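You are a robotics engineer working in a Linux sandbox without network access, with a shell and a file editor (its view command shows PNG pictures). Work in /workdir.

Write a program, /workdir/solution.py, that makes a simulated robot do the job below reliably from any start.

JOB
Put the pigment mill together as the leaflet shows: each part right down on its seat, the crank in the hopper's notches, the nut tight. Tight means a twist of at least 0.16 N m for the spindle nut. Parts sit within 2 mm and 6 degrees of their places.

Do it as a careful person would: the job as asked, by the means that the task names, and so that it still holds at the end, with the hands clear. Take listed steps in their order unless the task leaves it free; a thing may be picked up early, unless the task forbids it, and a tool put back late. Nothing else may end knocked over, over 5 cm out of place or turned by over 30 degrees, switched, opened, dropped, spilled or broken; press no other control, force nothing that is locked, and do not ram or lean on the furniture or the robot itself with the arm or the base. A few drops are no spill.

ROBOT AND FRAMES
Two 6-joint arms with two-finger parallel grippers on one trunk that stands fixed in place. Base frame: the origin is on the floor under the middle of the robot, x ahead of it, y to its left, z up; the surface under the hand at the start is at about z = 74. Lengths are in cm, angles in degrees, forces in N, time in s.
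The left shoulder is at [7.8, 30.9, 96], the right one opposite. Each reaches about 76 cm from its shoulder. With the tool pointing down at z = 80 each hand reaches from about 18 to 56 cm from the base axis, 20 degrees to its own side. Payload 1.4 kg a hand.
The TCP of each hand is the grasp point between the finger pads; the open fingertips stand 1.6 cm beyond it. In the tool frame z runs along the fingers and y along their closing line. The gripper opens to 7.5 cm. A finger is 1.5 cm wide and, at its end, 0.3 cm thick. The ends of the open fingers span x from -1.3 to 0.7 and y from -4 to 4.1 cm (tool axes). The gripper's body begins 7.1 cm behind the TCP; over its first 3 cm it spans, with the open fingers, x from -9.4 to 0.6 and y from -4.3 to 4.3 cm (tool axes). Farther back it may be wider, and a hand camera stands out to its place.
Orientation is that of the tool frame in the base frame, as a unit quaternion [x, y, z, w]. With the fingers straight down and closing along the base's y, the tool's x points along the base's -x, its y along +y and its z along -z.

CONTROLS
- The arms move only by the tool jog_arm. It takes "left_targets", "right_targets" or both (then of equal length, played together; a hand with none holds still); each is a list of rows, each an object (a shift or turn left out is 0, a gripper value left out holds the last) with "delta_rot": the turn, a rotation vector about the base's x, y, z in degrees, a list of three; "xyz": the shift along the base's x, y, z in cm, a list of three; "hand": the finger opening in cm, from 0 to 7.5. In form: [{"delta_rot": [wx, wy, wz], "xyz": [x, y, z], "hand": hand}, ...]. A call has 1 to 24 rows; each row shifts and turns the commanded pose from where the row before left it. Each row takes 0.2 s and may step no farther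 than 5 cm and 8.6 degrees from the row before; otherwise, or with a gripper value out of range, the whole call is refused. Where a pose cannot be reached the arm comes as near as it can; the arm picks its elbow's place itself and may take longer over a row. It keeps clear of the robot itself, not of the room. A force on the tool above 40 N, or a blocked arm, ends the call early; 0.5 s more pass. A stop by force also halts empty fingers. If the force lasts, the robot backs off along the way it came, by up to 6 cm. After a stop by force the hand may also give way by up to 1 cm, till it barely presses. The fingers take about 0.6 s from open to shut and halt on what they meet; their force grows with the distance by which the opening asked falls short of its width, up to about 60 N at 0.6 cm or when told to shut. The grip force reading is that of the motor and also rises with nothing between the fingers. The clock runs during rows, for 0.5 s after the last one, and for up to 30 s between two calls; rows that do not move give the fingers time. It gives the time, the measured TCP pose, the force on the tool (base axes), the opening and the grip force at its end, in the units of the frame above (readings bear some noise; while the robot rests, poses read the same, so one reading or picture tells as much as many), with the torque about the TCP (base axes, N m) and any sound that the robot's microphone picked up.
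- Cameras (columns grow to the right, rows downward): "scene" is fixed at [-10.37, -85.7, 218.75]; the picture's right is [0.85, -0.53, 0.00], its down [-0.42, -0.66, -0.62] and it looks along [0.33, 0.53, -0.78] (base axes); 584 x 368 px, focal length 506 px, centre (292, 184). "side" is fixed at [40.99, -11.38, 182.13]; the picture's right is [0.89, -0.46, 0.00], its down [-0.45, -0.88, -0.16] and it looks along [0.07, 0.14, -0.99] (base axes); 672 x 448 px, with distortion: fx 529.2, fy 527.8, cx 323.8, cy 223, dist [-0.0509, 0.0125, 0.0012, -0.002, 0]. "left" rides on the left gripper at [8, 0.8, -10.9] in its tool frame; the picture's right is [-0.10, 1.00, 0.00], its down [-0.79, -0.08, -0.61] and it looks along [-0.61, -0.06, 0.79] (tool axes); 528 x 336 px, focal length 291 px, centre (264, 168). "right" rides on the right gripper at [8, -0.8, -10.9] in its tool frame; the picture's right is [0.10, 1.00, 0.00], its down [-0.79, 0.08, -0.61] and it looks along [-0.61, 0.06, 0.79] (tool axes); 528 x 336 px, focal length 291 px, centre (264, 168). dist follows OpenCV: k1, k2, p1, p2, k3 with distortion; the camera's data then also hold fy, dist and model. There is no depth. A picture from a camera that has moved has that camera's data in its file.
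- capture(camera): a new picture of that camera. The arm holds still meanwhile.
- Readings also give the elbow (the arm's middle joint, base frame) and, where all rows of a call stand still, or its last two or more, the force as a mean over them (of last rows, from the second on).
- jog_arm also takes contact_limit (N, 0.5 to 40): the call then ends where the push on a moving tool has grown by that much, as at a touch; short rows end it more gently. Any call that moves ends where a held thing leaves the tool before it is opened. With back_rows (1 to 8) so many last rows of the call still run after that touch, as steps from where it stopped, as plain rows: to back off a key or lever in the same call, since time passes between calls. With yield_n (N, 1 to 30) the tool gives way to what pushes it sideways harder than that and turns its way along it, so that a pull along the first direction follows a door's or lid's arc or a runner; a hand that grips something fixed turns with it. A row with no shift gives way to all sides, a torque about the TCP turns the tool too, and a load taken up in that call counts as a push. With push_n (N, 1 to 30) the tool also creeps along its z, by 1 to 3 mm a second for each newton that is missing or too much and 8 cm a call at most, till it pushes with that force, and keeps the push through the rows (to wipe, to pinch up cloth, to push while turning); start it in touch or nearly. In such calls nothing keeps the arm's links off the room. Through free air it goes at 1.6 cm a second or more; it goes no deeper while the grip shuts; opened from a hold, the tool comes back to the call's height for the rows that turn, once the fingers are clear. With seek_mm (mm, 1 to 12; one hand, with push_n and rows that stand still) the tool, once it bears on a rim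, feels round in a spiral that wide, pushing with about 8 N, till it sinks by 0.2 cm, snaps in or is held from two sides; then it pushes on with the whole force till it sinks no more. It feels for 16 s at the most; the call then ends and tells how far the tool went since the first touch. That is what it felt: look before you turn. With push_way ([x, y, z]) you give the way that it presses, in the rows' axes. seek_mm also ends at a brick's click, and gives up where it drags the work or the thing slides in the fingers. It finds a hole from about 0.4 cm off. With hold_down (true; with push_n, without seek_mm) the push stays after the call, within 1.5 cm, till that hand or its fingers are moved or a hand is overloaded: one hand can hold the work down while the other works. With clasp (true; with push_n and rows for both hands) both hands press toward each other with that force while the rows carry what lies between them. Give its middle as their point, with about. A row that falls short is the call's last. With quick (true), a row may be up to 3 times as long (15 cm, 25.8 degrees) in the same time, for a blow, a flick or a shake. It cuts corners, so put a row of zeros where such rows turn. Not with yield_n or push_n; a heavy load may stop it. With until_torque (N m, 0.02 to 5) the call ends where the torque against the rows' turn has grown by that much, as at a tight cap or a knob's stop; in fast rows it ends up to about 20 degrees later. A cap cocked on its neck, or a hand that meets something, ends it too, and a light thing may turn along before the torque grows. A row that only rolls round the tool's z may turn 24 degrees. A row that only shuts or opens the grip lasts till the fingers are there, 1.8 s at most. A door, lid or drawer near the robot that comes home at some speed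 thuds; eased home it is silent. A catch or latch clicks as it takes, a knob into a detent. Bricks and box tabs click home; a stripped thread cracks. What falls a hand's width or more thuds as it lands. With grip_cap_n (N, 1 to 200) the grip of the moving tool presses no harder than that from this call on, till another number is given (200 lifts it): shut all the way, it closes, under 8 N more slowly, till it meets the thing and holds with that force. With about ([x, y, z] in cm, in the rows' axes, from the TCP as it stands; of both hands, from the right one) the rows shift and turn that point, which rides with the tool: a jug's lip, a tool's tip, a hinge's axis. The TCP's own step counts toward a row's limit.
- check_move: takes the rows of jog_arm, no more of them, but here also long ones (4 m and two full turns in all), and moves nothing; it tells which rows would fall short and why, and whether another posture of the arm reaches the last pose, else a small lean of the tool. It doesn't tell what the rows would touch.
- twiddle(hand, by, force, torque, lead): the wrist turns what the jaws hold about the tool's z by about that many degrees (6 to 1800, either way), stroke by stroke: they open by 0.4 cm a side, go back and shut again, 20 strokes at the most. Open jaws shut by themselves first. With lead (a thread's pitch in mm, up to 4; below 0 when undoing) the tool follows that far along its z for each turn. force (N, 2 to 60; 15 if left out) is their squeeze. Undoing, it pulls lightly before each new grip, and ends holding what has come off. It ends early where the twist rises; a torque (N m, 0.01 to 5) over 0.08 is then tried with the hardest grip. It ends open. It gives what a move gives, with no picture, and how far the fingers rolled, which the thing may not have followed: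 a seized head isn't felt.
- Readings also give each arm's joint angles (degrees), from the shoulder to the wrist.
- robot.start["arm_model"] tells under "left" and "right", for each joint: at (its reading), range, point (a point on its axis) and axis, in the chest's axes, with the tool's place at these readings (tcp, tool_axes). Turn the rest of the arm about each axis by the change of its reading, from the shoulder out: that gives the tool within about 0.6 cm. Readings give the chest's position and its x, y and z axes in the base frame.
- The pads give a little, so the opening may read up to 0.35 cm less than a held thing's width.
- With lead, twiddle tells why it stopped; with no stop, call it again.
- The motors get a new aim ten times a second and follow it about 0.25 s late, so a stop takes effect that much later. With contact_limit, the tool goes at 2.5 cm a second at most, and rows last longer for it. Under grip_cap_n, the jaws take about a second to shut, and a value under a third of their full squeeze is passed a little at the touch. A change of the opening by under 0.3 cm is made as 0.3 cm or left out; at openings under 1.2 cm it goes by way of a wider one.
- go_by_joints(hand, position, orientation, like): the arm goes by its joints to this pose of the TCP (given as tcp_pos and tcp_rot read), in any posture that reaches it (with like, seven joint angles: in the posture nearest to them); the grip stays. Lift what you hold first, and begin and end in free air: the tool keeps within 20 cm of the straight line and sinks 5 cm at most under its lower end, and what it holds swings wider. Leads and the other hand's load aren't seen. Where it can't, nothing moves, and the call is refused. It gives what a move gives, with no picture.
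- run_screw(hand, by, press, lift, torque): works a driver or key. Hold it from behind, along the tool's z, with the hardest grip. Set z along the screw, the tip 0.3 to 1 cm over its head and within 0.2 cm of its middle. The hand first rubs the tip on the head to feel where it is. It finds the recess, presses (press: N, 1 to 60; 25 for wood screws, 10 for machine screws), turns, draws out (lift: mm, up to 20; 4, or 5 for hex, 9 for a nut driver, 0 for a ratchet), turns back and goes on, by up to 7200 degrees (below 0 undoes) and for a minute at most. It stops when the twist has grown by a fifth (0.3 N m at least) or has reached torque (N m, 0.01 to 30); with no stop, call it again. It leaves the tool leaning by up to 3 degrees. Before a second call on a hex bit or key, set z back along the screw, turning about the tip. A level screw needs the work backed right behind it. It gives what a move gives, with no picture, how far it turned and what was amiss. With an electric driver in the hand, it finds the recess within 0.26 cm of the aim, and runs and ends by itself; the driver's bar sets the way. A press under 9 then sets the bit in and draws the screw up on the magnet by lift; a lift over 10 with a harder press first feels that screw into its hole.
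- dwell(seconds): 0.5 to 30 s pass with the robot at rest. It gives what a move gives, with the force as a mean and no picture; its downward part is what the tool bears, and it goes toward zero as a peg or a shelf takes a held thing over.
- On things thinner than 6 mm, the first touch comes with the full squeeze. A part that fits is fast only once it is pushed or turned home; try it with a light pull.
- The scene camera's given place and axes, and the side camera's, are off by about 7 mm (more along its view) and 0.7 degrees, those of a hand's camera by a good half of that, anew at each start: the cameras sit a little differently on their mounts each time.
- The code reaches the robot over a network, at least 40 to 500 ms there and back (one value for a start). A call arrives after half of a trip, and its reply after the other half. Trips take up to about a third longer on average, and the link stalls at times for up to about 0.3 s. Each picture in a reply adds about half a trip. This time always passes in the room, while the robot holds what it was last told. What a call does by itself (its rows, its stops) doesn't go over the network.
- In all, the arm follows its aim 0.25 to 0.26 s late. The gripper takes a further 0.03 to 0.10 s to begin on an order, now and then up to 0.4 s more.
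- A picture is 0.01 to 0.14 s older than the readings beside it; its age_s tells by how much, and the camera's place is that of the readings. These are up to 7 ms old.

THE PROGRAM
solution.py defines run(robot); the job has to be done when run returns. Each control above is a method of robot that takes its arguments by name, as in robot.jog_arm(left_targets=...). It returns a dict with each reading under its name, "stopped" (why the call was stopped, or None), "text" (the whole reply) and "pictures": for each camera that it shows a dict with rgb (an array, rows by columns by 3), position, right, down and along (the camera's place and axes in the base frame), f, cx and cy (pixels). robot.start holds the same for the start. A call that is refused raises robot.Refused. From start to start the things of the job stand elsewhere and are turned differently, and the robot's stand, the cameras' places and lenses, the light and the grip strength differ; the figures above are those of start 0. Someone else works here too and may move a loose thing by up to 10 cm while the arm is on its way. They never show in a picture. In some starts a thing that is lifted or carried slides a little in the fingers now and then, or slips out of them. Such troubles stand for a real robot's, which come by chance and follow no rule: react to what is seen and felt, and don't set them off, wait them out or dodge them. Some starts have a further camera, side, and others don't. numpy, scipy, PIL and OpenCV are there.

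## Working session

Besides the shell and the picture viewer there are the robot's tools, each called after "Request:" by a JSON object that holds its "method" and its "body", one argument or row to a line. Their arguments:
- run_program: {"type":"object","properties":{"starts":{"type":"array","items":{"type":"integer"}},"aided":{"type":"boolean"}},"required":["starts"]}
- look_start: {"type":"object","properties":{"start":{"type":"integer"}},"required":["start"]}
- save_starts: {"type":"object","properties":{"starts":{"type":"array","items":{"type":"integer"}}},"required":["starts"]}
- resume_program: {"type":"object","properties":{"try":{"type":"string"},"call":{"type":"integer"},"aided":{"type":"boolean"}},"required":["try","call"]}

Start 0 reads:
time_s: 0.0
left_tcp_pos: [27.75, 43.73, 98.49]
left_tcp_rot: [-0.005, 1.0, 0.001, -0.005]
left_wrist_force: [-0.6, -0.6, 0.8]
left_wrist_torque: [-0.02, 0.02, -0.02]
left_grip_width: 7.5
left_finger_force: 0.1
left_joint angles: [-27.5, 5.5, 0.0, 97.8, 77.1, 90.4, -27.0]
left_elbow: [10.01, 32.11, 122.3]
right_tcp_pos: [32.53, -22.4, 98.6]
right_tcp_rot: [-0.004, 1.0, 0.003, 0.002]
right_wrist_force: [-0.8, -0.7, 0.0]
right_wrist_torque: [0.04, -0.02, 0.0]
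right_grip_width: 7.5
right_finger_force: 0.1
right_joint angles: [13.7, 9.9, 0.0, 92.5, 77.4, 89.6, 13.1]
right_elbow: [12.28, -28.5, 122.0]
chest position: [-0.0, -0.0, 96.0]
chest axes: [[1.0, 0.0, 0.0], [0.0, 1.0, 0.0], [0.0, 0.0, 1.0]]
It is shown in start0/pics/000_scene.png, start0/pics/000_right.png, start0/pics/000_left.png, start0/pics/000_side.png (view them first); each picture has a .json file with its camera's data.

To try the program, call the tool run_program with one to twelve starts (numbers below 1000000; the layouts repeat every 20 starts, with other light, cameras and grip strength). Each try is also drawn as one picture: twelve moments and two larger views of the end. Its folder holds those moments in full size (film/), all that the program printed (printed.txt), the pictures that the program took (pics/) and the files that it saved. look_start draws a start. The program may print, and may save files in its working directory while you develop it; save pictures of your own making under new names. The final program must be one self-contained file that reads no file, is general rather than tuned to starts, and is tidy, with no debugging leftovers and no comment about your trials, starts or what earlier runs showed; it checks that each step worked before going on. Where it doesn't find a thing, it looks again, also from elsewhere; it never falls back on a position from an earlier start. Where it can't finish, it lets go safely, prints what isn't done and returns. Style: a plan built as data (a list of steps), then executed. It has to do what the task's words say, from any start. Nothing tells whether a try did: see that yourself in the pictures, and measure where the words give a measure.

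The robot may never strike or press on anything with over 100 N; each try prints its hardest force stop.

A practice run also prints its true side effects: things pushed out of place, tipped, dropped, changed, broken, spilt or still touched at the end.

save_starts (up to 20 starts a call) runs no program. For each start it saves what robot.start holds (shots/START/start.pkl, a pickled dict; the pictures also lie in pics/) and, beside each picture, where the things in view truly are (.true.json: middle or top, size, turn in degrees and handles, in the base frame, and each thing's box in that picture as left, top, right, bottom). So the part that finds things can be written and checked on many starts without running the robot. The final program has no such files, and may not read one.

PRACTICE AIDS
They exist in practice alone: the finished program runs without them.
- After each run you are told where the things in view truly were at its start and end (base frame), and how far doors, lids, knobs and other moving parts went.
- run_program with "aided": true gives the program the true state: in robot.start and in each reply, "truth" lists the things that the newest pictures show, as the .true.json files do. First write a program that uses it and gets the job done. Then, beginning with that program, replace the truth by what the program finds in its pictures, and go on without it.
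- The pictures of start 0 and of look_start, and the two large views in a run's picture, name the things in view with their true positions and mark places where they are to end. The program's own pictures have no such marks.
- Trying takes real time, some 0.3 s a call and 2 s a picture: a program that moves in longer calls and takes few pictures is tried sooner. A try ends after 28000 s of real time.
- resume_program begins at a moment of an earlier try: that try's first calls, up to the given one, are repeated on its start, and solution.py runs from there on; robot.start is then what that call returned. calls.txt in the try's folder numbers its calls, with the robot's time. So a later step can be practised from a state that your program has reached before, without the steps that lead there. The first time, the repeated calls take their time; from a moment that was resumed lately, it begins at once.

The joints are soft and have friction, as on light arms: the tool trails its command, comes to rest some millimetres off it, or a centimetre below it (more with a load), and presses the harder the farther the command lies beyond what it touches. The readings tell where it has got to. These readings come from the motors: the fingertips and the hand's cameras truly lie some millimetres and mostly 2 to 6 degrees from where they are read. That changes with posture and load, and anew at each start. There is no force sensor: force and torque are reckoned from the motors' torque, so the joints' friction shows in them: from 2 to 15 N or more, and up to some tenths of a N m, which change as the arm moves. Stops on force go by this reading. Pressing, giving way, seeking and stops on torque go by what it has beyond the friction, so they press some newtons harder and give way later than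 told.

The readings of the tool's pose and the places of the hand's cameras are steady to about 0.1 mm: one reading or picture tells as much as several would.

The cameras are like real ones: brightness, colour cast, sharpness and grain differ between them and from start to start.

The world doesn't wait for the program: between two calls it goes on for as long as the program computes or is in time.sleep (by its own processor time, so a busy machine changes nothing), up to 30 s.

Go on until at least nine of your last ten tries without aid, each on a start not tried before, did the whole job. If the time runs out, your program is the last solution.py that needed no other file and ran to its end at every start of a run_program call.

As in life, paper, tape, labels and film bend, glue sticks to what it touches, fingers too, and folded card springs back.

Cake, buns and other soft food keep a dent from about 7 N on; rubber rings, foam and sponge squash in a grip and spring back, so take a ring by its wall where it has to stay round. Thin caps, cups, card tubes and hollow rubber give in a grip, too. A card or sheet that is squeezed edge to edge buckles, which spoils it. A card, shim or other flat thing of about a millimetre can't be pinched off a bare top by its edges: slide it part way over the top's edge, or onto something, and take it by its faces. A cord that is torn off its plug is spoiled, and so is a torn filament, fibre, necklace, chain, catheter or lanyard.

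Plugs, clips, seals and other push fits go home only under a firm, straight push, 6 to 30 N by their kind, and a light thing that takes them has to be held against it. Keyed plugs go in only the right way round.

```bash
cd /workdir; ls -laR . | head -50; for f in start0/pics/*.json; do echo $f; cat $f; echo; done
```

```text
.:
total 16
drwxr-xr-x  4 agent agent 4096 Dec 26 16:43 .
drwxr-xr-x 22 root  root  4096 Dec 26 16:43 ..
drwxr-xr-x  2 agent agent 4096 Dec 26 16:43 pics
drwxr-xr-x  3 agent agent 4096 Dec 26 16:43 start0

./pics:
total 8
drwxr-xr-x 2 agent agent 4096 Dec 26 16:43 .
drwxr-xr-x 4 agent agent 4096 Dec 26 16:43 ..

./start0:
total 12
drwxr-xr-x 3 agent agent 4096 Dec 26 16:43 .
drwxr-xr-x 4 agent agent 4096 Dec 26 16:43 ..
drwxr-xr-x 2 agent agent 4096 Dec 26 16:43 pics

./start0/pics:
total 1204
drwxr-xr-x 2 agent agent   4096 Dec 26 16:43 .
drwxr-xr-x 3 agent agent   4096 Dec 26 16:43 ..
-rw-r--r-- 1 agent agent    197 Jan  1  1970 000_left.json
-rw-r--r-- 1 agent agent 233639 Jan  1  1970 000_left.png
-rw-r--r-- 1 agent agent    196 Jan  1  1970 000_right.json
-rw-r--r-- 1 agent agent 222139 Jan  1  1970 000_right.png
-rw-r--r-- 1 agent agent    197 Jan  1  1970 000_scene.json
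-rw-r--r-- 1 agent agent 326825 Jan  1  1970 000_scene.png
-rw-r--r-- 1 agent agent    274 Jan  1  1970 000_side.json
-rw-r--r-- 1 agent agent 416252 Jan  1  1970 000_side.png
start0/pics/000_left.json
{"position": [19.87, 44.35, 109.45], "right": [0.0868, 0.9962, 0.0009], "down": [0.7947, -0.0697, 0.6029], "along": [0.6007, -0.0517, -0.7977], "f": 290.7, "cx": 264.0, "cy": 168.0, "age_s": 0.079}
start0/pics/000_right.json
{"position": [24.52, -23.41, 109.48], "right": [-0.1079, 0.9941, 0.0069], "down": [0.7846, 0.081, 0.6147], "along": [0.6106, 0.0718, -0.7887], "f": 290.7, "cx": 264.0, "cy": 168.0, "age_s": 0.077}
start0/pics/000_scene.json
{"position": [-10.37, -85.7, 218.75], "right": [0.8471, -0.5314, 0.0], "down": [-0.4152, -0.6619, -0.6241], "along": [0.3317, 0.5287, -0.7814], "f": 505.5, "cx": 292.0, "cy": 184.0, "age_s": 0.088}
start0/pics/000_side.json
{"position": [40.99, -11.38, 182.13], "right": [0.8879, -0.4601, 0.0], "down": [-0.454, -0.8763, -0.1613], "along": [0.0742, 0.1432, -0.9869], "f": 529.2, "cx": 323.8, "cy": 223.0, "fy": 527.8, "dist": [-0.0509, 0.0125, 0.0012, -0.002, 0], "model": "radial", "age_s": 0.098}
```

View /workdir/start0/pics/000_scene.png

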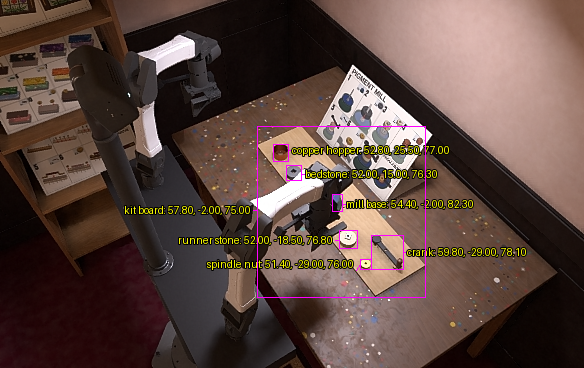

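View /workdir/start0/pics/000_right.png

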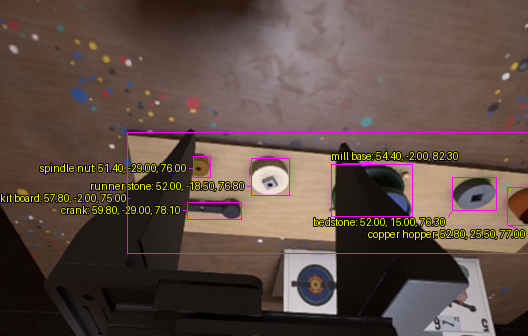

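View /workdir/start0/pics/000_left.png

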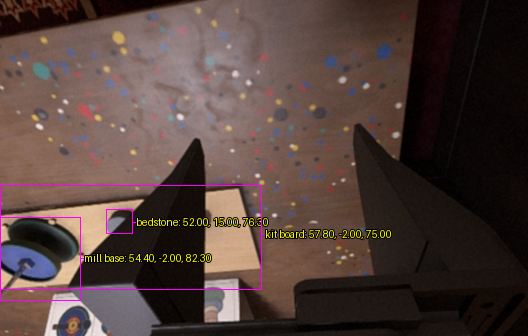

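View /workdir/start0/pics/000_side.png

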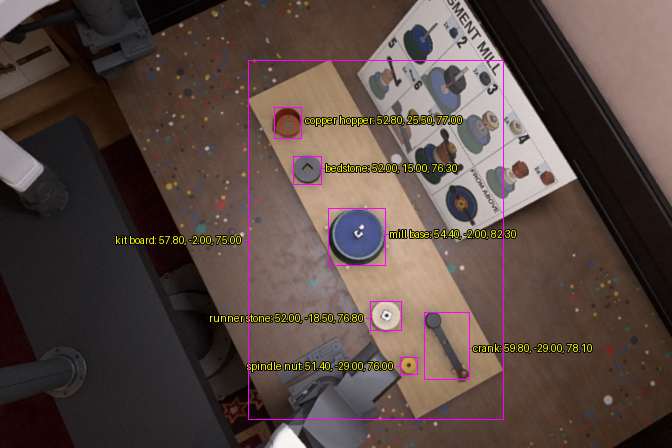

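Request:
{"method": "save_starts", "body": {
  "starts": [0,1,2,3,4,5,6,7,8,9,10,11,12,13,14,15,16,17,18,19]
}}

```text
shots/0: start.pkl, pics/000_scene.true.json, pics/000_right.true.json, pics/000_left.true.json, pics/000_side.true.json
shots/1: start.pkl, pics/000_scene.true.json, pics/000_right.true.json, pics/000_left.true.json, pics/000_side.true.json
shots/2: start.pkl, pics/000_scene.true.json, pics/000_right.true.json, pics/000_left.true.json, pics/000_side.true.json
shots/3: start.pkl, pics/000_scene.true.json, pics/000_right.true.json, pics/000_left.true.json, pics/000_side.true.json
shots/4: start.pkl, pics/000_scene.true.json, pics/000_right.true.json, pics/000_left.true.json, pics/000_side.true.json
shots/5: start.pkl, pics/000_scene.true.json, pics/000_right.true.json, pics/000_left.true.json, pics/000_side.true.json
shots/6: start.pkl, pics/000_scene.true.json, pics/000_right.true.json, pics/000_left.true.json, pics/000_side.true.json
shots/7: start.pkl, pics/000_scene.true.json, pics/000_right.true.json, pics/000_left.true.json, pics/000_side.true.json
shots/8: start.pkl, pics/000_scene.true.json, pics/000_right.true.json, pics/000_left.true.json, pics/000_side.true.json
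shots/9: start.pkl, pics/000_scene.true.json, pics/000_right.true.json, pics/000_left.true.json, pics/000_side.true.json
shots/10: start.pkl, pics/000_scene.true.json, pics/000_right.true.json, pics/000_left.true.json, pics/000_side.true.json
shots/11: start.pkl, pics/000_scene.true.json, pics/000_right.true.json, pics/000_left.true.json, pics/000_side.true.json
shots/12: start.pkl, pics/000_scene.true.json, pics/000_right.true.json, pics/000_left.true.json, pics/000_side.true.json
shots/13: start.pkl, pics/000_scene.true.json, pics/000_right.true.json, pics/000_left.true.json, pics/000_side.true.json
shots/14: start.pkl, pics/000_scene.true.json, pics/000_right.true.json, pics/000_left.true.json, pics/000_side.true.json
shots/15: start.pkl, pics/000_scene.true.json, pics/000_right.true.json, pics/000_left.true.json, pics/000_side.true.json
shots/16: start.pkl, pics/000_scene.true.json, pics/000_right.true.json, pics/000_left.true.json, pics/000_side.true.json
shots/17: start.pkl, pics/000_scene.true.json, pics/000_right.true.json, pics/000_left.true.json, pics/000_side.true.json
shots/18: start.pkl, pics/000_scene.true.json, pics/000_right.true.json, pics/000_left.true.json, pics/000_side.true.json
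shots/19: start.pkl, pics/000_scene.true.json, pics/000_right.true.json, pics/000_left.true.json, pics/000_side.true.json
```

```bash
cd /workdir; ls -R shots | head -40; nproc; free -g; python3 -c "import cv2, scipy, numpy, PIL; print(cv2.__version__, scipy.__version__, numpy.__version__, PIL.__version__)"; python3 --version; pip list 2>/dev/null | head -50
```

```text
shots:
0
1
10
11
12
13
14
15
16
17
18
19
2
3
4
5
6
7
8
9

shots/0:
pics
start.pkl

shots/0/pics:
000_left.json
000_left.png
000_left.true.json
000_right.json
000_right.png
000_right.true.json
000_scene.json
000_scene.png
000_scene.true.json
000_side.json
000_side.png
000_side.true.json

2
               total        used        free      shared  buff/cache   available
Mem:               3           0           3           0           0           3
Swap:              0           0           0
4.12.0 1.16.1 2.3.5 12.3.0
Python 3.13.15
```

```bash
cd /workdir; cat shots/0/pics/000_side.true.json; echo; python3 -c "
import pickle
d=pickle.load(open('shots/0/start.pkl','rb'))
for k,v in d.items():
    if k=='pictures':
        for c,p in v.items(): print(c,{a:(b if a!='rgb' else b.shape) for a,b in p.items()})
    else: print(k,v)
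"; python3 -c "
import sys,pkgutil
print([m.name for m in pkgutil.iter_modules() if 'site-packages' in str(m.module_finder)])"; which gcc g++ cc
```

```text
{"time_s": 0.0, "things": [{"name": "bedstone", "centre": [52.0, 15.0, 76.3], "size": [5.6, 5.6, 2.0], "yaw": -70.0, "tilt": 0, "foot_top_z": [75.3, 77.3], "box": [293, 156, 321, 184]}, {"name": "runner stone", "centre": [52.0, -18.5, 76.8], "size": [5.6, 5.6, 3.0], "yaw": -55.0, "tilt": 0, "foot_top_z": [75.3, 78.3], "box": [370, 301, 401, 330]}, {"name": "copper hopper", "centre": [52.8, 25.5, 77.0], "size": [5.5, 5.6, 3.4], "yaw": -30.0, "tilt": 0, "foot_top_z": [75.3, 78.7], "box": [274, 107, 301, 138]}, {"name": "crank", "centre": [59.8, -29.0, 78.1], "size": [13.8, 3.2, 4.0], "yaw": -90.0, "tilt": 0, "foot_top_z": [76.1, 80.1], "box": [424, 312, 469, 379]}, {"name": "spindle nut", "centre": [51.4, -29.0, 76.0], "size": [3.2, 3.2, 1.5], "yaw": -90.0, "tilt": 0, "foot_top_z": [75.3, 76.8], "box": [400, 357, 417, 374]}, {"name": "mill base", "centre": [54.4, -2.0, 82.3], "size": [11.6, 11.6, 14.1], "yaw": -90.0, "tilt": 0, "foot_top_z": [75.3, 89.4], "box": [328, 208, 385, 265]}, {"name": "kit board", "centre": [57.8, -2.0, 75.0], "size": [74.0, 20.0, 2.1], "yaw": -90.0, "tilt": 0, "foot_top_z": [74.0, 76.1], "box": [248, 60, 503, 419]}]}
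stopped None
text time_s: 0.0
left_tcp_pos: [27.75, 43.73, 98.49]
left_tcp_rot: [-0.005, 1.0, 0.001, -0.005]
left_wrist_force: [-0.6, -0.6, 0.8]
left_wrist_torque: [-0.02, 0.02, -0.02]
left_grip_width: 7.5
left_finger_force: 0.1
left_joint angles: [-27.5, 5.5, 0.0, 97.8, 77.1, 90.4, -27.0]
left_elbow: [10.01, 32.11, 122.3]
right_tcp_pos: [32.53, -22.4, 98.6]
right_tcp_rot: [-0.004, 1.0, 0.003, 0.002]
right_wrist_force: [-0.8, -0.7, 0.0]
right_wrist_torque: [0.04, -0.02, 0.0]
right_grip_width: 7.5
right_finger_force: 0.1
right_joint angles: [13.7, 9.9, 0.0, 92.5, 77.4, 89.6, 13.1]
right_elbow: [12.28, -28.5, 122.0]
chest position: [-0.0, -0.0, 96.0]
chest axes: [[1.0, 0.0, 0.0], [0.0, 1.0, 0.0], [0.0, 0.0, 1.0]]
time_s 0.0
left_tcp_pos [27.75, 43.73, 98.49]
left_tcp_rot [-0.005, 1.0, 0.001, -0.005]
left_wrist_force [-0.6, -0.6, 0.8]
left_wrist_torque [-0.02, 0.02, -0.02]
left_grip_width 7.5
left_finger_force 0.1
left_joint angles [-27.5, 5.5, 0.0, 97.8, 77.1, 90.4, -27.0]
left_elbow [10.01, 32.11, 122.3]
right_tcp_pos [32.53, -22.4, 98.6]
right_tcp_rot [-0.004, 1.0, 0.003, 0.002]
right_wrist_force [-0.8, -0.7, 0.0]
right_wrist_torque [0.04, -0.02, 0.0]
right_grip_width 7.5
right_finger_force 0.1
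right_joint angles [13.7, 9.9, 0.0, 92.5, 77.4, 89.6, 13.1]
right_elbow [12.28, -28.5, 122.0]
chest position [-0.0, -0.0, 96.0]
chest axes [[1.0, 0.0, 0.0], [0.0, 1.0, 0.0], [0.0, 0.0, 1.0]]
scene {'position': array([-10.37, -85.7 , 218.75]), 'right': array([ 0.8471, -0.5314,  0.    ]), 'down': array([-0.4152, -0.6619, -0.6241]), 'along': array([ 0.3317,  0.5287, -0.7814]), 'f': 505.5, 'cx': 292.0, 'cy': 184.0, 'age_s': 0.088, 'rgb': (368, 584, 3)}
right {'position': array([ 24.52, -23.41, 109.48]), 'right': array([-0.1079,  0.9941,  0.0069]), 'down': array([0.7846, 0.081 , 0.6147]), 'along': array([ 0.6106,  0.0718, -0.7887]), 'f': 290.7, 'cx': 264.0, 'cy': 168.0, 'age_s': 0.077, 'rgb': (336, 528, 3)}
left {'position': array([ 19.87,  44.35, 109.45]), 'right': array([8.680e-02, 9.962e-01, 9.000e-04]), 'down': array([ 0.7947, -0.0697,  0.6029]), 'along': array([ 0.6007, -0.0517, -0.7977]), 'f': 290.7, 'cx': 264.0, 'cy': 168.0, 'age_s': 0.079, 'rgb': (336, 528, 3)}
side {'position': array([ 40.99, -11.38, 182.13]), 'right': array([ 0.8879, -0.4601,  0.    ]), 'down': array([-0.454 , -0.8763, -0.1613]), 'along': array([ 0.0742,  0.1432, -0.9869]), 'f': 529.2, 'cx': 323.8, 'cy': 223.0, 'fy': 527.8, 'dist': array([-0.0509,  0.0125,  0.0012, -0.002 ,  0.    ]), 'model': 'radial', 'age_s': 0.098, 'rgb': (448, 672, 3)}
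arm_model {'left': {'at': [-27.52, 5.54, 0.0, 97.84, 77.14, 90.4, -26.96], 'range': [[-148.0, 173.0], [-88.0, 118.0], [0.0, 0.0], [2.0, 175.0], [-88.0, 88.0], [2.0, 178.0], [-118.0, 118.0]], 'point': [[6.0, 30.0, -4.09], [7.77, 30.92, 0.0], [7.77, 30.92, 0.0], [10.04, 32.1, 26.28], [32.41, 43.75, 26.44], [35.85, 45.55, 19.01], [32.31, 43.73, 15.51]], 'axis': [[0.0, 0.0, -1.0], [-0.462, 0.8869, 0.0], [0.0, 0.0, 0.0], [-0.462, 0.8869, 0.0], [-0.462, 0.8869, 0.0], [0.8868, 0.462, -0.0092], [0.0113, -0.0019, 0.9999]], 'slides': [False, False, False, False, False, False, False], 'tcp': [27.76, 43.71, 2.46], 'tool_axes': [[-0.9999, -0.0097, 0.0113], [-0.0096, 1.0, 0.002], [-0.0113, 0.0019, -0.9999]]}, 'right': {'at': [13.67, 9.86, 0.0, 92.49, 77.39, 89.62, 13.12], 'range': [[-148.0, 173.0], [-88.0, 118.0], [0.0, 0.0], [2.0, 175.0], [-88.0, 88.0], [2.0, 178.0], [-118.0, 118.0]], 'point': [[6.0, -30.0, -4.09], [7.94, -29.53, 0.0], [7.94, -29.53, 0.0], [12.34, -28.46, 26.01], [36.84, -22.5, 26.63], [40.71, -21.56, 19.25], [36.88, -22.47, 15.7]], 'axis': [[0.0, 0.0, 1.0], [-0.2363, 0.9717, 0.0], [0.0, 0.0, 0.0], [-0.2363, 0.9717, 0.0], [-0.2363, 0.9717, 0.0], [-0.9717, -0.2363, -0.0044], [0.0027, 0.0075, -1.0]], 'slides': [False, False, False, False, False, False, False], 'tcp': [32.52, -22.41, 2.59], 'tool_axes': [[-1.0, -0.0095, -0.0028], [-0.0095, 0.9999, 0.0075], [0.0027, 0.0075, -1.0]]}}
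['OpenGL', 'PIL', 'absl', 'etils', 'fsspec', 'glfw', 'importlib_resources', 'mujoco', 'numpy', 'scipy', 'typing_extensions', 'zipp']which: no gcc in (/usr/local/sbin:/usr/local/bin:/usr/sbin:/usr/bin:/sbin:/bin)
which: no g++ in (/usr/local/sbin:/usr/local/bin:/usr/sbin:/usr/bin:/sbin:/bin)
which: no cc in (/usr/local/sbin:/usr/local/bin:/usr/sbin:/usr/bin:/sbin:/bin)
```

```bash
cd /workdir; python3 -c "
import json,os,pickle
for s in range(20):
    d=pickle.load(open(f'shots/{s}/start.pkl','rb'))
    print(s,list(d['pictures']), d['left_tcp_pos'], d['right_tcp_pos'], d.get('chest position'))
    t=json.load(open(f'shots/{s}/pics/000_scene.true.json'))
    for o in (t if isinstance(t,list) else t.get('things',t)):
        print('   ',{k:v for k,v in o.items() if k!='box'})
"
```

```text
0 ['scene', 'right', 'left', 'side'] [27.75, 43.73, 98.49] [32.53, -22.4, 98.6] [-0.0, -0.0, 96.0]
    {'name': 'bedstone', 'centre': [52.0, 15.0, 76.3], 'size': [5.6, 5.6, 2.0], 'yaw': -70.0, 'tilt': 0, 'foot_top_z': [75.3, 77.3]}
    {'name': 'runner stone', 'centre': [52.0, -18.5, 76.8], 'size': [5.6, 5.6, 3.0], 'yaw': -55.0, 'tilt': 0, 'foot_top_z': [75.3, 78.3]}
    {'name': 'copper hopper', 'centre': [52.8, 25.5, 77.0], 'size': [5.5, 5.6, 3.4], 'yaw': -30.0, 'tilt': 0, 'foot_top_z': [75.3, 78.7]}
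    {'name': 'crank', 'centre': [59.8, -29.0, 78.1], 'size': [13.8, 3.2, 4.0], 'yaw': -90.0, 'tilt': 0, 'foot_top_z': [76.1, 80.1]}
    {'name': 'spindle nut', 'centre': [51.4, -29.0, 76.0], 'size': [3.2, 3.2, 1.5], 'yaw': -90.0, 'tilt': 0, 'foot_top_z': [75.3, 76.8]}
    {'name': 'mill base', 'centre': [54.4, -2.0, 82.3], 'size': [11.6, 11.6, 14.1], 'yaw': -90.0, 'tilt': 0, 'foot_top_z': [75.3, 89.4]}
    {'name': 'kit board', 'centre': [57.8, -2.0, 75.0], 'size': [74.0, 20.0, 2.1], 'yaw': -90.0, 'tilt': 0, 'foot_top_z': [74.0, 76.1]}
1 ['scene', 'right', 'left', 'side'] [27.6, 43.49, 98.43] [24.03, -48.69, 98.59] [-0.0, -0.0, 96.0]
    {'name': 'bedstone', 'centre': [52.0, 15.0, 76.3], 'size': [5.6, 5.6, 2.0], 'yaw': -70.0, 'tilt': 0, 'foot_top_z': [75.3, 77.3]}
    {'name': 'runner stone', 'centre': [52.0, -18.5, 76.8], 'size': [5.6, 5.6, 3.0], 'yaw': -55.0, 'tilt': 0, 'foot_top_z': [75.3, 78.3]}
    {'name': 'copper hopper', 'centre': [52.8, 25.5, 77.0], 'size': [5.5, 5.6, 3.4], 'yaw': -30.0, 'tilt': 0, 'foot_top_z': [75.3, 78.7]}
    {'name': 'crank', 'centre': [59.8, -29.0, 78.1], 'size': [13.8, 3.2, 4.0], 'yaw': -90.0, 'tilt': 0, 'foot_top_z': [76.1, 80.1]}
    {'name': 'spindle nut', 'centre': [51.4, -29.0, 76.0], 'size': [3.2, 3.2, 1.5], 'yaw': -90.0, 'tilt': 0, 'foot_top_z': [75.3, 76.8]}
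2 ['scene', 'right', 'left', 'side'] [27.62, 43.54, 98.4] [24.11, -48.46, 98.49] [0.02, 0.0, 96.01]
    {'name': 'bedstone', 'centre': [52.0, 15.0, 76.3], 'size': [5.6, 5.6, 2.0], 'yaw': -70.0, 'tilt': 0, 'foot_top_z': [75.3, 77.3]}
    {'name': 'runner stone', 'centre': [52.0, -18.5, 76.8], 'size': [5.6, 5.6, 3.0], 'yaw': -55.0, 'tilt': 0, 'foot_top_z': [75.3, 78.3]}
    {'name': 'copper hopper', 'centre': [52.8, 25.5, 77.0], 'size': [5.5, 5.6, 3.4], 'yaw': -30.0, 'tilt': 0, 'foot_top_z': [75.3, 78.7]}
    {'name': 'crank', 'centre': [59.8, -29.0, 78.1], 'size': [13.8, 3.2, 4.0], 'yaw': -90.0, 'tilt': 0, 'foot_top_z': [76.1, 80.1]}
    {'name': 'spindle nut', 'centre': [51.4, -29.0, 76.0], 'size': [3.2, 3.2, 1.5], 'yaw': -90.0, 'tilt': 0, 'foot_top_z': [75.3, 76.8]}
3 ['scene', 'right', 'left', 'side'] [27.87, 43.67, 102.85] [24.03, -48.37, 100.53] [0.01, -0.01, 96.01]
    {'name': 'bedstone', 'centre': [52.0, 15.0, 76.3], 'size': [5.6, 5.6, 2.0], 'yaw': -70.0, 'tilt': 0, 'foot_top_z': [75.3, 77.3]}
    {'name': 'runner stone', 'centre': [52.0, -18.5, 76.8], 'size': [5.6, 5.6, 3.0], 'yaw': -55.0, 'tilt': 0, 'foot_top_z': [75.3, 78.3]}
    {'name': 'copper hopper', 'centre': [52.8, 25.5, 77.0], 'size': [5.5, 5.6, 3.4], 'yaw': -30.0, 'tilt': 0, 'foot_top_z': [75.3, 78.7]}
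    {'name': 'crank', 'centre': [59.8, -29.0, 78.1], 'size': [13.8, 3.2, 4.0], 'yaw': -90.0, 'tilt': 0, 'foot_top_z': [76.1, 80.1]}
    {'name': 'spindle nut', 'centre': [51.4, -29.0, 76.0], 'size': [3.2, 3.2, 1.5], 'yaw': -90.0, 'tilt': 0, 'foot_top_z': [75.3, 76.8]}
4 ['scene', 'right', 'left', 'side'] [27.53, 43.46, 98.28] [24.05, -48.38, 98.55] [0.0, 0.01, 95.99]
    {'name': 'bedstone', 'centre': [52.0, 15.0, 76.3], 'size': [5.6, 5.6, 2.0], 'yaw': -70.0, 'tilt': 0, 'foot_top_z': [75.3, 77.3]}
    {'name': 'runner stone', 'centre': [52.0, -18.5, 76.8], 'size': [5.6, 5.6, 3.0], 'yaw': -55.0, 'tilt': 0, 'foot_top_z': [75.3, 78.3]}
    {'name': 'copper hopper', 'centre': [52.8, 25.5, 77.0], 'size': [5.5, 5.6, 3.4], 'yaw': -30.0, 'tilt': 0, 'foot_top_z': [75.3, 78.7]}
    {'name': 'crank', 'centre': [59.8, -29.0, 78.1], 'size': [13.8, 3.2, 4.0], 'yaw': -90.0, 'tilt': 0, 'foot_top_z': [76.1, 80.1]}
    {'name': 'spindle nut', 'centre': [51.4, -29.0, 76.0], 'size': [3.2, 3.2, 1.5], 'yaw': -90.0, 'tilt': 0, 'foot_top_z': [75.3, 76.8]}
5 ['scene', 'right', 'left', 'side'] [27.78, 43.83, 98.34] [24.2, -48.86, 98.53] [-0.01, -0.0, 96.01]
    {'name': 'bedstone', 'centre': [52.0, 15.0, 76.3], 'size': [5.6, 5.6, 2.0], 'yaw': -70.0, 'tilt': 0, 'foot_top_z': [75.3, 77.3]}
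    {'name': 'runner stone', 'centre': [52.0, -18.5, 76.8], 'size': [5.6, 5.6, 3.0], 'yaw': -55.0, 'tilt': 0, 'foot_top_z': [75.3, 78.3]}
    {'name': 'copper hopper', 'centre': [52.8, 25.5, 77.0], 'size': [5.5, 5.6, 3.4], 'yaw': -30.0, 'tilt': 0, 'foot_top_z': [75.3, 78.7]}
    {'name': 'crank', 'centre': [59.8, -29.0, 78.1], 'size': [13.8, 3.2, 4.0], 'yaw': -90.0, 'tilt': 0, 'foot_top_z': [76.1, 80.1]}
    {'name': 'spindle nut', 'centre': [51.4, -29.0, 76.0], 'size': [3.2, 3.2, 1.5], 'yaw': -90.0, 'tilt': 0, 'foot_top_z': [75.3, 76.8]}
6 ['scene', 'right', 'left', 'side'] [27.58, 43.48, 98.42] [23.86, -48.19, 98.54] [-0.0, -0.0, 96.01]
    {'name': 'bedstone', 'centre': [52.0, 15.0, 76.3], 'size': [5.6, 5.6, 2.0], 'yaw': -70.0, 'tilt': 0, 'foot_top_z': [75.3, 77.3]}
    {'name': 'runner stone', 'centre': [52.0, -18.5, 76.8], 'size': [5.6, 5.6, 3.0], 'yaw': -55.0, 'tilt': 0, 'foot_top_z': [75.3, 78.3]}
    {'name': 'copper hopper', 'centre': [52.8, 25.5, 77.0], 'size': [5.5, 5.6, 3.4], 'yaw': -30.0, 'tilt': 0, 'foot_top_z': [75.3, 78.7]}
    {'name': 'crank', 'centre': [59.8, -29.0, 78.1], 'size': [13.8, 3.2, 4.0], 'yaw': -90.0, 'tilt': 0, 'foot_top_z': [76.1, 80.1]}
    {'name': 'spindle nut', 'centre': [51.4, -29.0, 76.0], 'size': [3.2, 3.2, 1.5], 'yaw': -90.0, 'tilt': 0, 'foot_top_z': [75.3, 76.8]}
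7 ['scene', 'right', 'left', 'side'] [27.66, 43.54, 98.22] [24.05, -48.54, 98.55] [-0.0, -0.0, 95.98]
    {'name': 'bedstone', 'centre': [52.0, 15.0, 76.3], 'size': [5.6, 5.6, 2.0], 'yaw': -70.0, 'tilt': 0, 'foot_top_z': [75.3, 77.3]}
    {'name': 'runner stone', 'centre': [52.0, -18.5, 76.8], 'size': [5.6, 5.6, 3.0], 'yaw': -55.0, 'tilt': 0, 'foot_top_z': [75.3, 78.3]}
    {'name': 'copper hopper', 'centre': [52.8, 25.5, 77.0], 'size': [5.5, 5.6, 3.4], 'yaw': -30.0, 'tilt': 0, 'foot_top_z': [75.3, 78.7]}
    {'name': 'crank', 'centre': [59.8, -29.0, 78.1], 'size': [13.8, 3.2, 4.0], 'yaw': -90.0, 'tilt': 0, 'foot_top_z': [76.1, 80.1]}
    {'name': 'spindle nut', 'centre': [51.4, -29.0, 76.0], 'size': [3.2, 3.2, 1.5], 'yaw': -90.0, 'tilt': 0, 'foot_top_z': [75.3, 76.8]}
8 ['scene', 'right', 'left', 'side'] [27.66, 43.52, 98.4] [24.11, -48.38, 98.55] [-0.0, 0.0, 96.0]
    {'name': 'bedstone', 'centre': [52.0, 15.0, 76.3], 'size': [5.6, 5.6, 2.0], 'yaw': -70.0, 'tilt': 0, 'foot_top_z': [75.3, 77.3]}
    {'name': 'runner stone', 'centre': [52.0, -18.5, 76.8], 'size': [5.6, 5.6, 3.0], 'yaw': -55.0, 'tilt': 0, 'foot_top_z': [75.3, 78.3]}
    {'name': 'copper hopper', 'centre': [52.8, 25.5, 77.0], 'size': [5.5, 5.6, 3.4], 'yaw': -30.0, 'tilt': 0, 'foot_top_z': [75.3, 78.7]}
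    {'name': 'crank', 'centre': [59.8, -29.0, 78.1], 'size': [13.8, 3.2, 4.0], 'yaw': -90.0, 'tilt': 0, 'foot_top_z': [76.1, 80.1]}
    {'name': 'spindle nut', 'centre': [51.4, -29.0, 76.0], 'size': [3.2, 3.2, 1.5], 'yaw': -90.0, 'tilt': 0, 'foot_top_z': [75.3, 76.8]}
9 ['scene', 'right', 'left', 'side'] [27.56, 43.52, 98.01] [24.06, -48.48, 98.48] [0.01, 0.0, 96.01]
    {'name': 'bedstone', 'centre': [52.0, 15.0, 76.3], 'size': [5.6, 5.6, 2.0], 'yaw': -70.0, 'tilt': 0, 'foot_top_z': [75.3, 77.3]}
    {'name': 'runner stone', 'centre': [52.0, -18.5, 76.8], 'size': [5.6, 5.6, 3.0], 'yaw': -55.0, 'tilt': 0, 'foot_top_z': [75.3, 78.3]}
    {'name': 'copper hopper', 'centre': [52.8, 25.5, 77.0], 'size': [5.5, 5.6, 3.4], 'yaw': -30.0, 'tilt': 0, 'foot_top_z': [75.3, 78.7]}
    {'name': 'crank', 'centre': [59.8, -29.0, 78.1], 'size': [13.8, 3.2, 4.0], 'yaw': -90.0, 'tilt': 0, 'foot_top_z': [76.1, 80.1]}
    {'name': 'spindle nut', 'centre': [51.4, -29.0, 76.0], 'size': [3.2, 3.2, 1.5], 'yaw': -90.0, 'tilt': 0, 'foot_top_z': [75.3, 76.8]}
10 ['scene', 'right', 'left', 'side'] [27.71, 43.6, 100.17] [23.78, -48.08, 103.19] [0.0, -0.02, 96.0]
    {'name': 'bedstone', 'centre': [52.0, 15.0, 76.3], 'size': [5.6, 5.6, 2.0], 'yaw': -70.0, 'tilt': 0, 'foot_top_z': [75.3, 77.3]}
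    {'name': 'runner stone', 'centre': [52.0, -18.5, 76.8], 'size': [5.6, 5.6, 3.0], 'yaw': -55.0, 'tilt': 0, 'foot_top_z': [75.3, 78.3]}
    {'name': 'copper hopper', 'centre': [52.8, 25.5, 77.0], 'size': [5.5, 5.6, 3.4], 'yaw': -30.0, 'tilt': 0, 'foot_top_z': [75.3, 78.7]}
    {'name': 'crank', 'centre': [59.8, -29.0, 78.1], 'size': [13.8, 3.2, 4.0], 'yaw': -90.0, 'tilt': 0, 'foot_top_z': [76.1, 80.1]}
    {'name': 'spindle nut', 'centre': [51.4, -29.0, 76.0], 'size': [3.2, 3.2, 1.5], 'yaw': -90.0, 'tilt': 0, 'foot_top_z': [75.3, 76.8]}
11 ['scene', 'right', 'left', 'side'] [27.49, 43.48, 98.41] [27.58, -18.86, 101.8] [-0.0, 0.01, 95.99]
    {'name': 'bedstone', 'centre': [52.0, 15.0, 76.3], 'size': [5.6, 5.6, 2.0], 'yaw': -70.0, 'tilt': 0, 'foot_top_z': [75.3, 77.3]}
    {'name': 'runner stone', 'centre': [52.0, -18.5, 76.8], 'size': [5.6, 5.6, 3.0], 'yaw': -55.0, 'tilt': 0, 'foot_top_z': [75.3, 78.3]}
    {'name': 'copper hopper', 'centre': [52.8, 25.5, 77.0], 'size': [5.5, 5.6, 3.4], 'yaw': -30.0, 'tilt': 0, 'foot_top_z': [75.3, 78.7]}
    {'name': 'crank', 'centre': [59.8, -29.0, 78.1], 'size': [13.8, 3.2, 4.0], 'yaw': -90.0, 'tilt': 0, 'foot_top_z': [76.1, 80.1]}
    {'name': 'spindle nut', 'centre': [51.4, -29.0, 76.0], 'size': [3.2, 3.2, 1.5], 'yaw': -90.0, 'tilt': 0, 'foot_top_z': [75.3, 76.8]}
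    {'name': 'mill base', 'centre': [54.4, -2.0, 82.3], 'size': [11.6, 11.6, 14.1], 'yaw': -90.0, 'tilt': 0, 'foot_top_z': [75.3, 89.4]}
    {'name': 'kit board', 'centre': [57.8, -2.0, 75.0], 'size': [74.0, 20.0, 2.1], 'yaw': -90.0, 'tilt': 0, 'foot_top_z': [74.0, 76.1]}
12 ['scene', 'right', 'left', 'side'] [27.78, 43.83, 98.48] [32.91, -21.91, 98.59] [0.0, 0.01, 95.99]
    {'name': 'bedstone', 'centre': [52.0, 15.0, 76.3], 'size': [5.6, 5.6, 2.0], 'yaw': -70.0, 'tilt': 0, 'foot_top_z': [75.3, 77.3]}
    {'name': 'runner stone', 'centre': [52.0, -18.5, 76.8], 'size': [5.6, 5.6, 3.0], 'yaw': -55.0, 'tilt': 0, 'foot_top_z': [75.3, 78.3]}
    {'name': 'copper hopper', 'centre': [52.8, 25.5, 77.0], 'size': [5.5, 5.6, 3.4], 'yaw': -30.0, 'tilt': 0, 'foot_top_z': [75.3, 78.7]}
    {'name': 'crank', 'centre': [59.8, -29.0, 78.1], 'size': [13.8, 3.2, 4.0], 'yaw': -90.0, 'tilt': 0, 'foot_top_z': [76.1, 80.1]}
    {'name': 'spindle nut', 'centre': [51.4, -29.0, 76.0], 'size': [3.2, 3.2, 1.5], 'yaw': -90.0, 'tilt': 0, 'foot_top_z': [75.3, 76.8]}
    {'name': 'mill base', 'centre': [54.4, -2.0, 82.3], 'size': [11.6, 11.6, 14.1], 'yaw': -90.0, 'tilt': 0, 'foot_top_z': [75.3, 89.4]}
    {'name': 'kit board', 'centre': [57.8, -2.0, 75.0], 'size': [74.0, 20.0, 2.1], 'yaw': -90.0, 'tilt': 0, 'foot_top_z': [74.0, 76.1]}
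13 ['scene', 'right', 'left', 'side'] [27.52, 43.51, 98.33] [32.93, -21.83, 98.58] [0.02, -0.0, 96.02]
    {'name': 'bedstone', 'centre': [52.0, 15.0, 76.3], 'size': [5.6, 5.6, 2.0], 'yaw': -70.0, 'tilt': 0, 'foot_top_z': [75.3, 77.3]}
    {'name': 'runner stone', 'centre': [52.0, -18.5, 76.8], 'size': [5.6, 5.6, 3.0], 'yaw': -55.0, 'tilt': 0, 'foot_top_z': [75.3, 78.3]}
    {'name': 'copper hopper', 'centre': [52.8, 25.5, 77.0], 'size': [5.5, 5.6, 3.4], 'yaw': -30.0, 'tilt': 0, 'foot_top_z': [75.3, 78.7]}
    {'name': 'crank', 'centre': [59.8, -29.0, 78.1], 'size': [13.8, 3.2, 4.0], 'yaw': -90.0, 'tilt': 0, 'foot_top_z': [76.1, 80.1]}
    {'name': 'spindle nut', 'centre': [51.4, -29.0, 76.0], 'size': [3.2, 3.2, 1.5], 'yaw': -90.0, 'tilt': 0, 'foot_top_z': [75.3, 76.8]}
    {'name': 'mill base', 'centre': [54.4, -2.0, 82.3], 'size': [11.6, 11.6, 14.1], 'yaw': -90.0, 'tilt': 0, 'foot_top_z': [75.3, 89.4]}
    {'name': 'kit board', 'centre': [57.8, -2.0, 75.0], 'size': [74.0, 20.0, 2.1], 'yaw': -90.0, 'tilt': 0, 'foot_top_z': [74.0, 76.1]}
14 ['scene', 'right', 'left', 'side'] [27.73, 43.75, 98.45] [24.12, -48.74, 98.57] [-0.0, -0.0, 96.01]
    {'name': 'bedstone', 'centre': [52.0, 15.0, 76.3], 'size': [5.6, 5.6, 2.0], 'yaw': -70.0, 'tilt': 0, 'foot_top_z': [75.3, 77.3]}
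    {'name': 'runner stone', 'centre': [52.0, -18.5, 76.8], 'size': [5.6, 5.6, 3.0], 'yaw': -55.0, 'tilt': 0, 'foot_top_z': [75.3, 78.3]}
    {'name': 'copper hopper', 'centre': [52.8, 25.5, 77.0], 'size': [5.5, 5.6, 3.4], 'yaw': -30.0, 'tilt': 0, 'foot_top_z': [75.3, 78.7]}
    {'name': 'crank', 'centre': [59.8, -29.0, 78.1], 'size': [13.8, 3.2, 4.0], 'yaw': -90.0, 'tilt': 0, 'foot_top_z': [76.1, 80.1]}
    {'name': 'spindle nut', 'centre': [51.4, -29.0, 76.0], 'size': [3.2, 3.2, 1.5], 'yaw': -90.0, 'tilt': 0, 'foot_top_z': [75.3, 76.8]}
15 ['scene', 'right', 'left', 'side'] [27.52, 43.48, 98.27] [24.09, -48.48, 102.1] [-0.0, -0.01, 96.01]
    {'name': 'bedstone', 'centre': [52.0, 15.0, 76.3], 'size': [5.6, 5.6, 2.0], 'yaw': -70.0, 'tilt': 0, 'foot_top_z': [75.3, 77.3]}
    {'name': 'runner stone', 'centre': [52.0, -18.5, 76.8], 'size': [5.6, 5.6, 3.0], 'yaw': -55.0, 'tilt': 0, 'foot_top_z': [75.3, 78.3]}
    {'name': 'copper hopper', 'centre': [52.8, 25.5, 77.0], 'size': [5.5, 5.6, 3.4], 'yaw': -30.0, 'tilt': 0, 'foot_top_z': [75.3, 78.7]}
    {'name': 'crank', 'centre': [59.8, -29.0, 78.1], 'size': [13.8, 3.2, 4.0], 'yaw': -90.0, 'tilt': 0, 'foot_top_z': [76.1, 80.1]}
    {'name': 'spindle nut', 'centre': [51.4, -29.0, 76.0], 'size': [3.2, 3.2, 1.5], 'yaw': -90.0, 'tilt': 0, 'foot_top_z': [75.3, 76.8]}
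16 ['scene', 'right', 'left', 'side'] [27.69, 43.52, 98.36] [24.06, -48.4, 101.09] [-0.02, -0.01, 96.0]
    {'name': 'bedstone', 'centre': [52.0, 15.0, 76.3], 'size': [5.6, 5.6, 2.0], 'yaw': -70.0, 'tilt': 0, 'foot_top_z': [75.3, 77.3]}
    {'name': 'runner stone', 'centre': [52.0, -18.5, 76.8], 'size': [5.6, 5.6, 3.0], 'yaw': -55.0, 'tilt': 0, 'foot_top_z': [75.3, 78.3]}
    {'name': 'copper hopper', 'centre': [52.8, 25.5, 77.0], 'size': [5.5, 5.6, 3.4], 'yaw': -30.0, 'tilt': 0, 'foot_top_z': [75.3, 78.7]}
    {'name': 'crank', 'centre': [59.8, -29.0, 78.1], 'size': [13.8, 3.2, 4.0], 'yaw': -90.0, 'tilt': 0, 'foot_top_z': [76.1, 80.1]}
    {'name': 'spindle nut', 'centre': [51.4, -29.0, 76.0], 'size': [3.2, 3.2, 1.5], 'yaw': -90.0, 'tilt': 0, 'foot_top_z': [75.3, 76.8]}
17 ['scene', 'right', 'left', 'side'] [27.77, 43.64, 98.62] [24.25, -48.8, 101.68] [-0.01, 0.01, 96.0]
    {'name': 'bedstone', 'centre': [52.0, 15.0, 76.3], 'size': [5.6, 5.6, 2.0], 'yaw': -70.0, 'tilt': 0, 'foot_top_z': [75.3, 77.3]}
    {'name': 'runner stone', 'centre': [52.0, -18.5, 76.8], 'size': [5.6, 5.6, 3.0], 'yaw': -55.0, 'tilt': 0, 'foot_top_z': [75.3, 78.3]}
    {'name': 'copper hopper', 'centre': [52.8, 25.5, 77.0], 'size': [5.5, 5.6, 3.4], 'yaw': -30.0, 'tilt': 0, 'foot_top_z': [75.3, 78.7]}
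    {'name': 'crank', 'centre': [59.8, -29.0, 78.1], 'size': [13.8, 3.2, 4.0], 'yaw': -90.0, 'tilt': 0, 'foot_top_z': [76.1, 80.1]}
    {'name': 'spindle nut', 'centre': [51.4, -29.0, 76.0], 'size': [3.2, 3.2, 1.5], 'yaw': -90.0, 'tilt': 0, 'foot_top_z': [75.3, 76.8]}
18 ['scene', 'right', 'left', 'side'] [27.49, 43.47, 98.37] [24.03, -48.34, 98.58] [-0.01, 0.01, 95.99]
    {'name': 'bedstone', 'centre': [52.0, 15.0, 76.3], 'size': [5.6, 5.6, 2.0], 'yaw': -70.0, 'tilt': 0, 'foot_top_z': [75.3, 77.3]}
    {'name': 'runner stone', 'centre': [52.0, -18.5, 76.8], 'size': [5.6, 5.6, 3.0], 'yaw': -55.0, 'tilt': 0, 'foot_top_z': [75.3, 78.3]}
    {'name': 'copper hopper', 'centre': [52.8, 25.5, 77.0], 'size': [5.5, 5.6, 3.4], 'yaw': -30.0, 'tilt': 0, 'foot_top_z': [75.3, 78.7]}
    {'name': 'crank', 'centre': [59.8, -29.0, 78.1], 'size': [13.8, 3.2, 4.0], 'yaw': -90.0, 'tilt': 0, 'foot_top_z': [76.1, 80.1]}
    {'name': 'spindle nut', 'centre': [51.4, -29.0, 76.0], 'size': [3.2, 3.2, 1.5], 'yaw': -90.0, 'tilt': 0, 'foot_top_z': [75.3, 76.8]}
19 ['scene', 'right', 'left', 'side'] [27.55, 43.48, 98.25] [24.07, -48.73, 98.66] [-0.0, 0.01, 96.01]
    {'name': 'bedstone', 'centre': [52.0, 15.0, 76.3], 'size': [5.6, 5.6, 2.0], 'yaw': -70.0, 'tilt': 0, 'foot_top_z': [75.3, 77.3]}
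    {'name': 'runner stone', 'centre': [52.0, -18.5, 76.8], 'size': [5.6, 5.6, 3.0], 'yaw': -55.0, 'tilt': 0, 'foot_top_z': [75.3, 78.3]}
    {'name': 'copper hopper', 'centre': [52.8, 25.5, 77.0], 'size': [5.5, 5.6, 3.4], 'yaw': -30.0, 'tilt': 0, 'foot_top_z': [75.3, 78.7]}
    {'name': 'crank', 'centre': [59.8, -29.0, 78.1], 'size': [13.8, 3.2, 4.0], 'yaw': -90.0, 'tilt': 0, 'foot_top_z': [76.1, 80.1]}
    {'name': 'spindle nut', 'centre': [51.4, -29.0, 76.0], 'size': [3.2, 3.2, 1.5], 'yaw': -90.0, 'tilt': 0, 'foot_top_z': [75.3, 76.8]}
```

```bash
cd /workdir; python3 -c "
import pickle, numpy as np
from PIL import Image
for cam in ['scene','side','right','left']:
    ims=[]
    for s in range(20):
        d=pickle.load(open(f'shots/{s}/start.pkl','rb'))
        p=d['pictures'][cam]
        if cam in('scene','side'): print(s,cam,p['position'],p['along'],p['f'],p['rgb'].shape)
        ims.append(Image.fromarray(p['rgb']).resize((400,260)))
    W=Image.new('RGB',(2000,1040))
    for i,im in enumerate(ims): W.paste(im,((i%5)*400,(i//5)*260))
    W.save(f'm_{cam}.png')
"
```

```text
0 scene [-10.37 -85.7  218.75] [ 0.3317  0.5287 -0.7814] 505.5 (368, 584, 3)
1 scene [ 21.1   52.54 168.53] [ 0.2887 -0.5475 -0.7854] 494.5 (368, 584, 3)
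2 scene [ -2.85 -64.1  197.34] [ 0.316   0.4362 -0.8426] 505.5 (368, 584, 3)
3 scene [ 32.41  75.2  151.22] [ 0.19   -0.7518 -0.6314] 505.5 (368, 584, 3)
4 scene [ 28.33  51.13 172.66] [ 0.2553 -0.5103 -0.8213] 483.9 (368, 584, 3)
5 scene [  -0.58 -132.34  196.2 ] [ 0.2913  0.7243 -0.6249] 505.5 (368, 584, 3)
6 scene [  18.22 -107.46  165.78] [ 0.2319  0.7723 -0.5914] 505.5 (368, 584, 3)
7 scene [ 15.65 -59.16 164.98] [ 0.283   0.483  -0.8286] 355.7 (368, 584, 3)
8 scene [ 12.03 -94.99 180.08] [ 0.2643  0.6544 -0.7084] 505.5 (368, 584, 3)
9 scene [  3.28  40.86 166.34] [ 0.3482 -0.4378 -0.8289] 362.9 (368, 584, 3)
10 scene [ 28.23 -60.21 169.73] [ 0.2024  0.5671 -0.7984] 491.2 (368, 584, 3)
11 scene [ 11.29  42.01 166.1 ] [ 0.3187 -0.4078 -0.8556] 339.2 (368, 584, 3)
12 scene [ 57.56  65.76 159.84] [-0.1018 -0.6596 -0.7447] 462.5 (368, 584, 3)
13 scene [ 57.65 -72.75 142.61] [-0.0887  0.7564 -0.6481] 425.1 (368, 584, 3)
14 scene [ 13.94 -58.17 165.11] [ 0.27    0.4901 -0.8288] 355.3 (368, 584, 3)
15 scene [ 32.93 -86.88 140.04] [ 0.2793  0.7981 -0.5338] 505.5 (368, 584, 3)
16 scene [  7.97 -43.86 173.14] [ 0.3693  0.4497 -0.8133] 505.5 (368, 584, 3)
17 scene [ 80.17 -82.27 142.3 ] [-0.3259  0.7549 -0.5692] 505.5 (368, 584, 3)
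18 scene [ 49.31  81.75 143.05] [ 0.0391 -0.821  -0.5696] 505.5 (368, 584, 3)
19 scene [ 12.34 -98.68 176.23] [ 0.2776  0.6808 -0.6778] 505.5 (368, 584, 3)
0 side [ 40.99 -11.38 182.13] [ 0.0742  0.1432 -0.9869] 529.2 (448, 672, 3)
1 side [ 13.99  -3.31 220.88] [ 0.2579  0.0156 -0.966 ] 590.1 (448, 672, 3)
2 side [ 26.05  -1.98 187.15] [ 0.2242 -0.0154 -0.9744] 499.3 (448, 672, 3)
3 side [ 13.23  -9.   184.53] [ 0.2775  0.101  -0.9554] 496.2 (448, 672, 3)
4 side [ 21.8  -10.53 187.5 ] [ 0.2617  0.176  -0.949 ] 590.1 (448, 672, 3)
5 side [ 21.06  -1.48 187.13] [ 0.2847 -0.0386 -0.9578] 492.5 (448, 672, 3)
6 side [ 36.44 -14.36 188.85] [ 0.0588  0.1576 -0.9858] 472.5 (448, 672, 3)
7 side [ 53.48 -15.37 189.08] [-0.1079  0.1848 -0.9768] 420.0 (448, 672, 3)
8 side [ 34.37 -15.66 188.87] [ 0.0718  0.1648 -0.9837] 498.9 (448, 672, 3)
9 side [ 12.59 -23.48 218.13] [ 0.2257  0.1987 -0.9537] 590.1 (448, 672, 3)
10 side [ 19.49   9.27 186.15] [ 0.1665 -0.1389 -0.9762] 425.4 (448, 672, 3)
11 side [ 39.11 -19.84 217.12] [ 0.0681  0.1298 -0.9892] 590.1 (448, 672, 3)
12 side [ 26.16  10.73 181.01] [ 0.2488 -0.0368 -0.9678] 569.5 (448, 672, 3)
13 side [ 29.14   7.47 181.91] [ 0.2318 -0.0044 -0.9728] 590.1 (448, 672, 3)
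14 side [ 33.92   7.07 189.26] [ 0.0634 -0.1523 -0.9863] 480.1 (448, 672, 3)
15 side [ 12.02   6.78 183.3 ] [ 0.2762 -0.1426 -0.9505] 485.0 (448, 672, 3)
16 side [  7.04   1.39 220.22] [ 0.3096  0.0494 -0.9496] 590.1 (448, 672, 3)
17 side [ 27.   -24.96 186.95] [ 0.2074  0.2024 -0.9571] 590.1 (448, 672, 3)
18 side [ 14.63   7.79 184.31] [ 0.2339 -0.147  -0.9611] 452.0 (448, 672, 3)
19 side [ 51.08  10.5  190.35] [ 0.0022 -0.1363 -0.9907] 542.2 (448, 672, 3)
```

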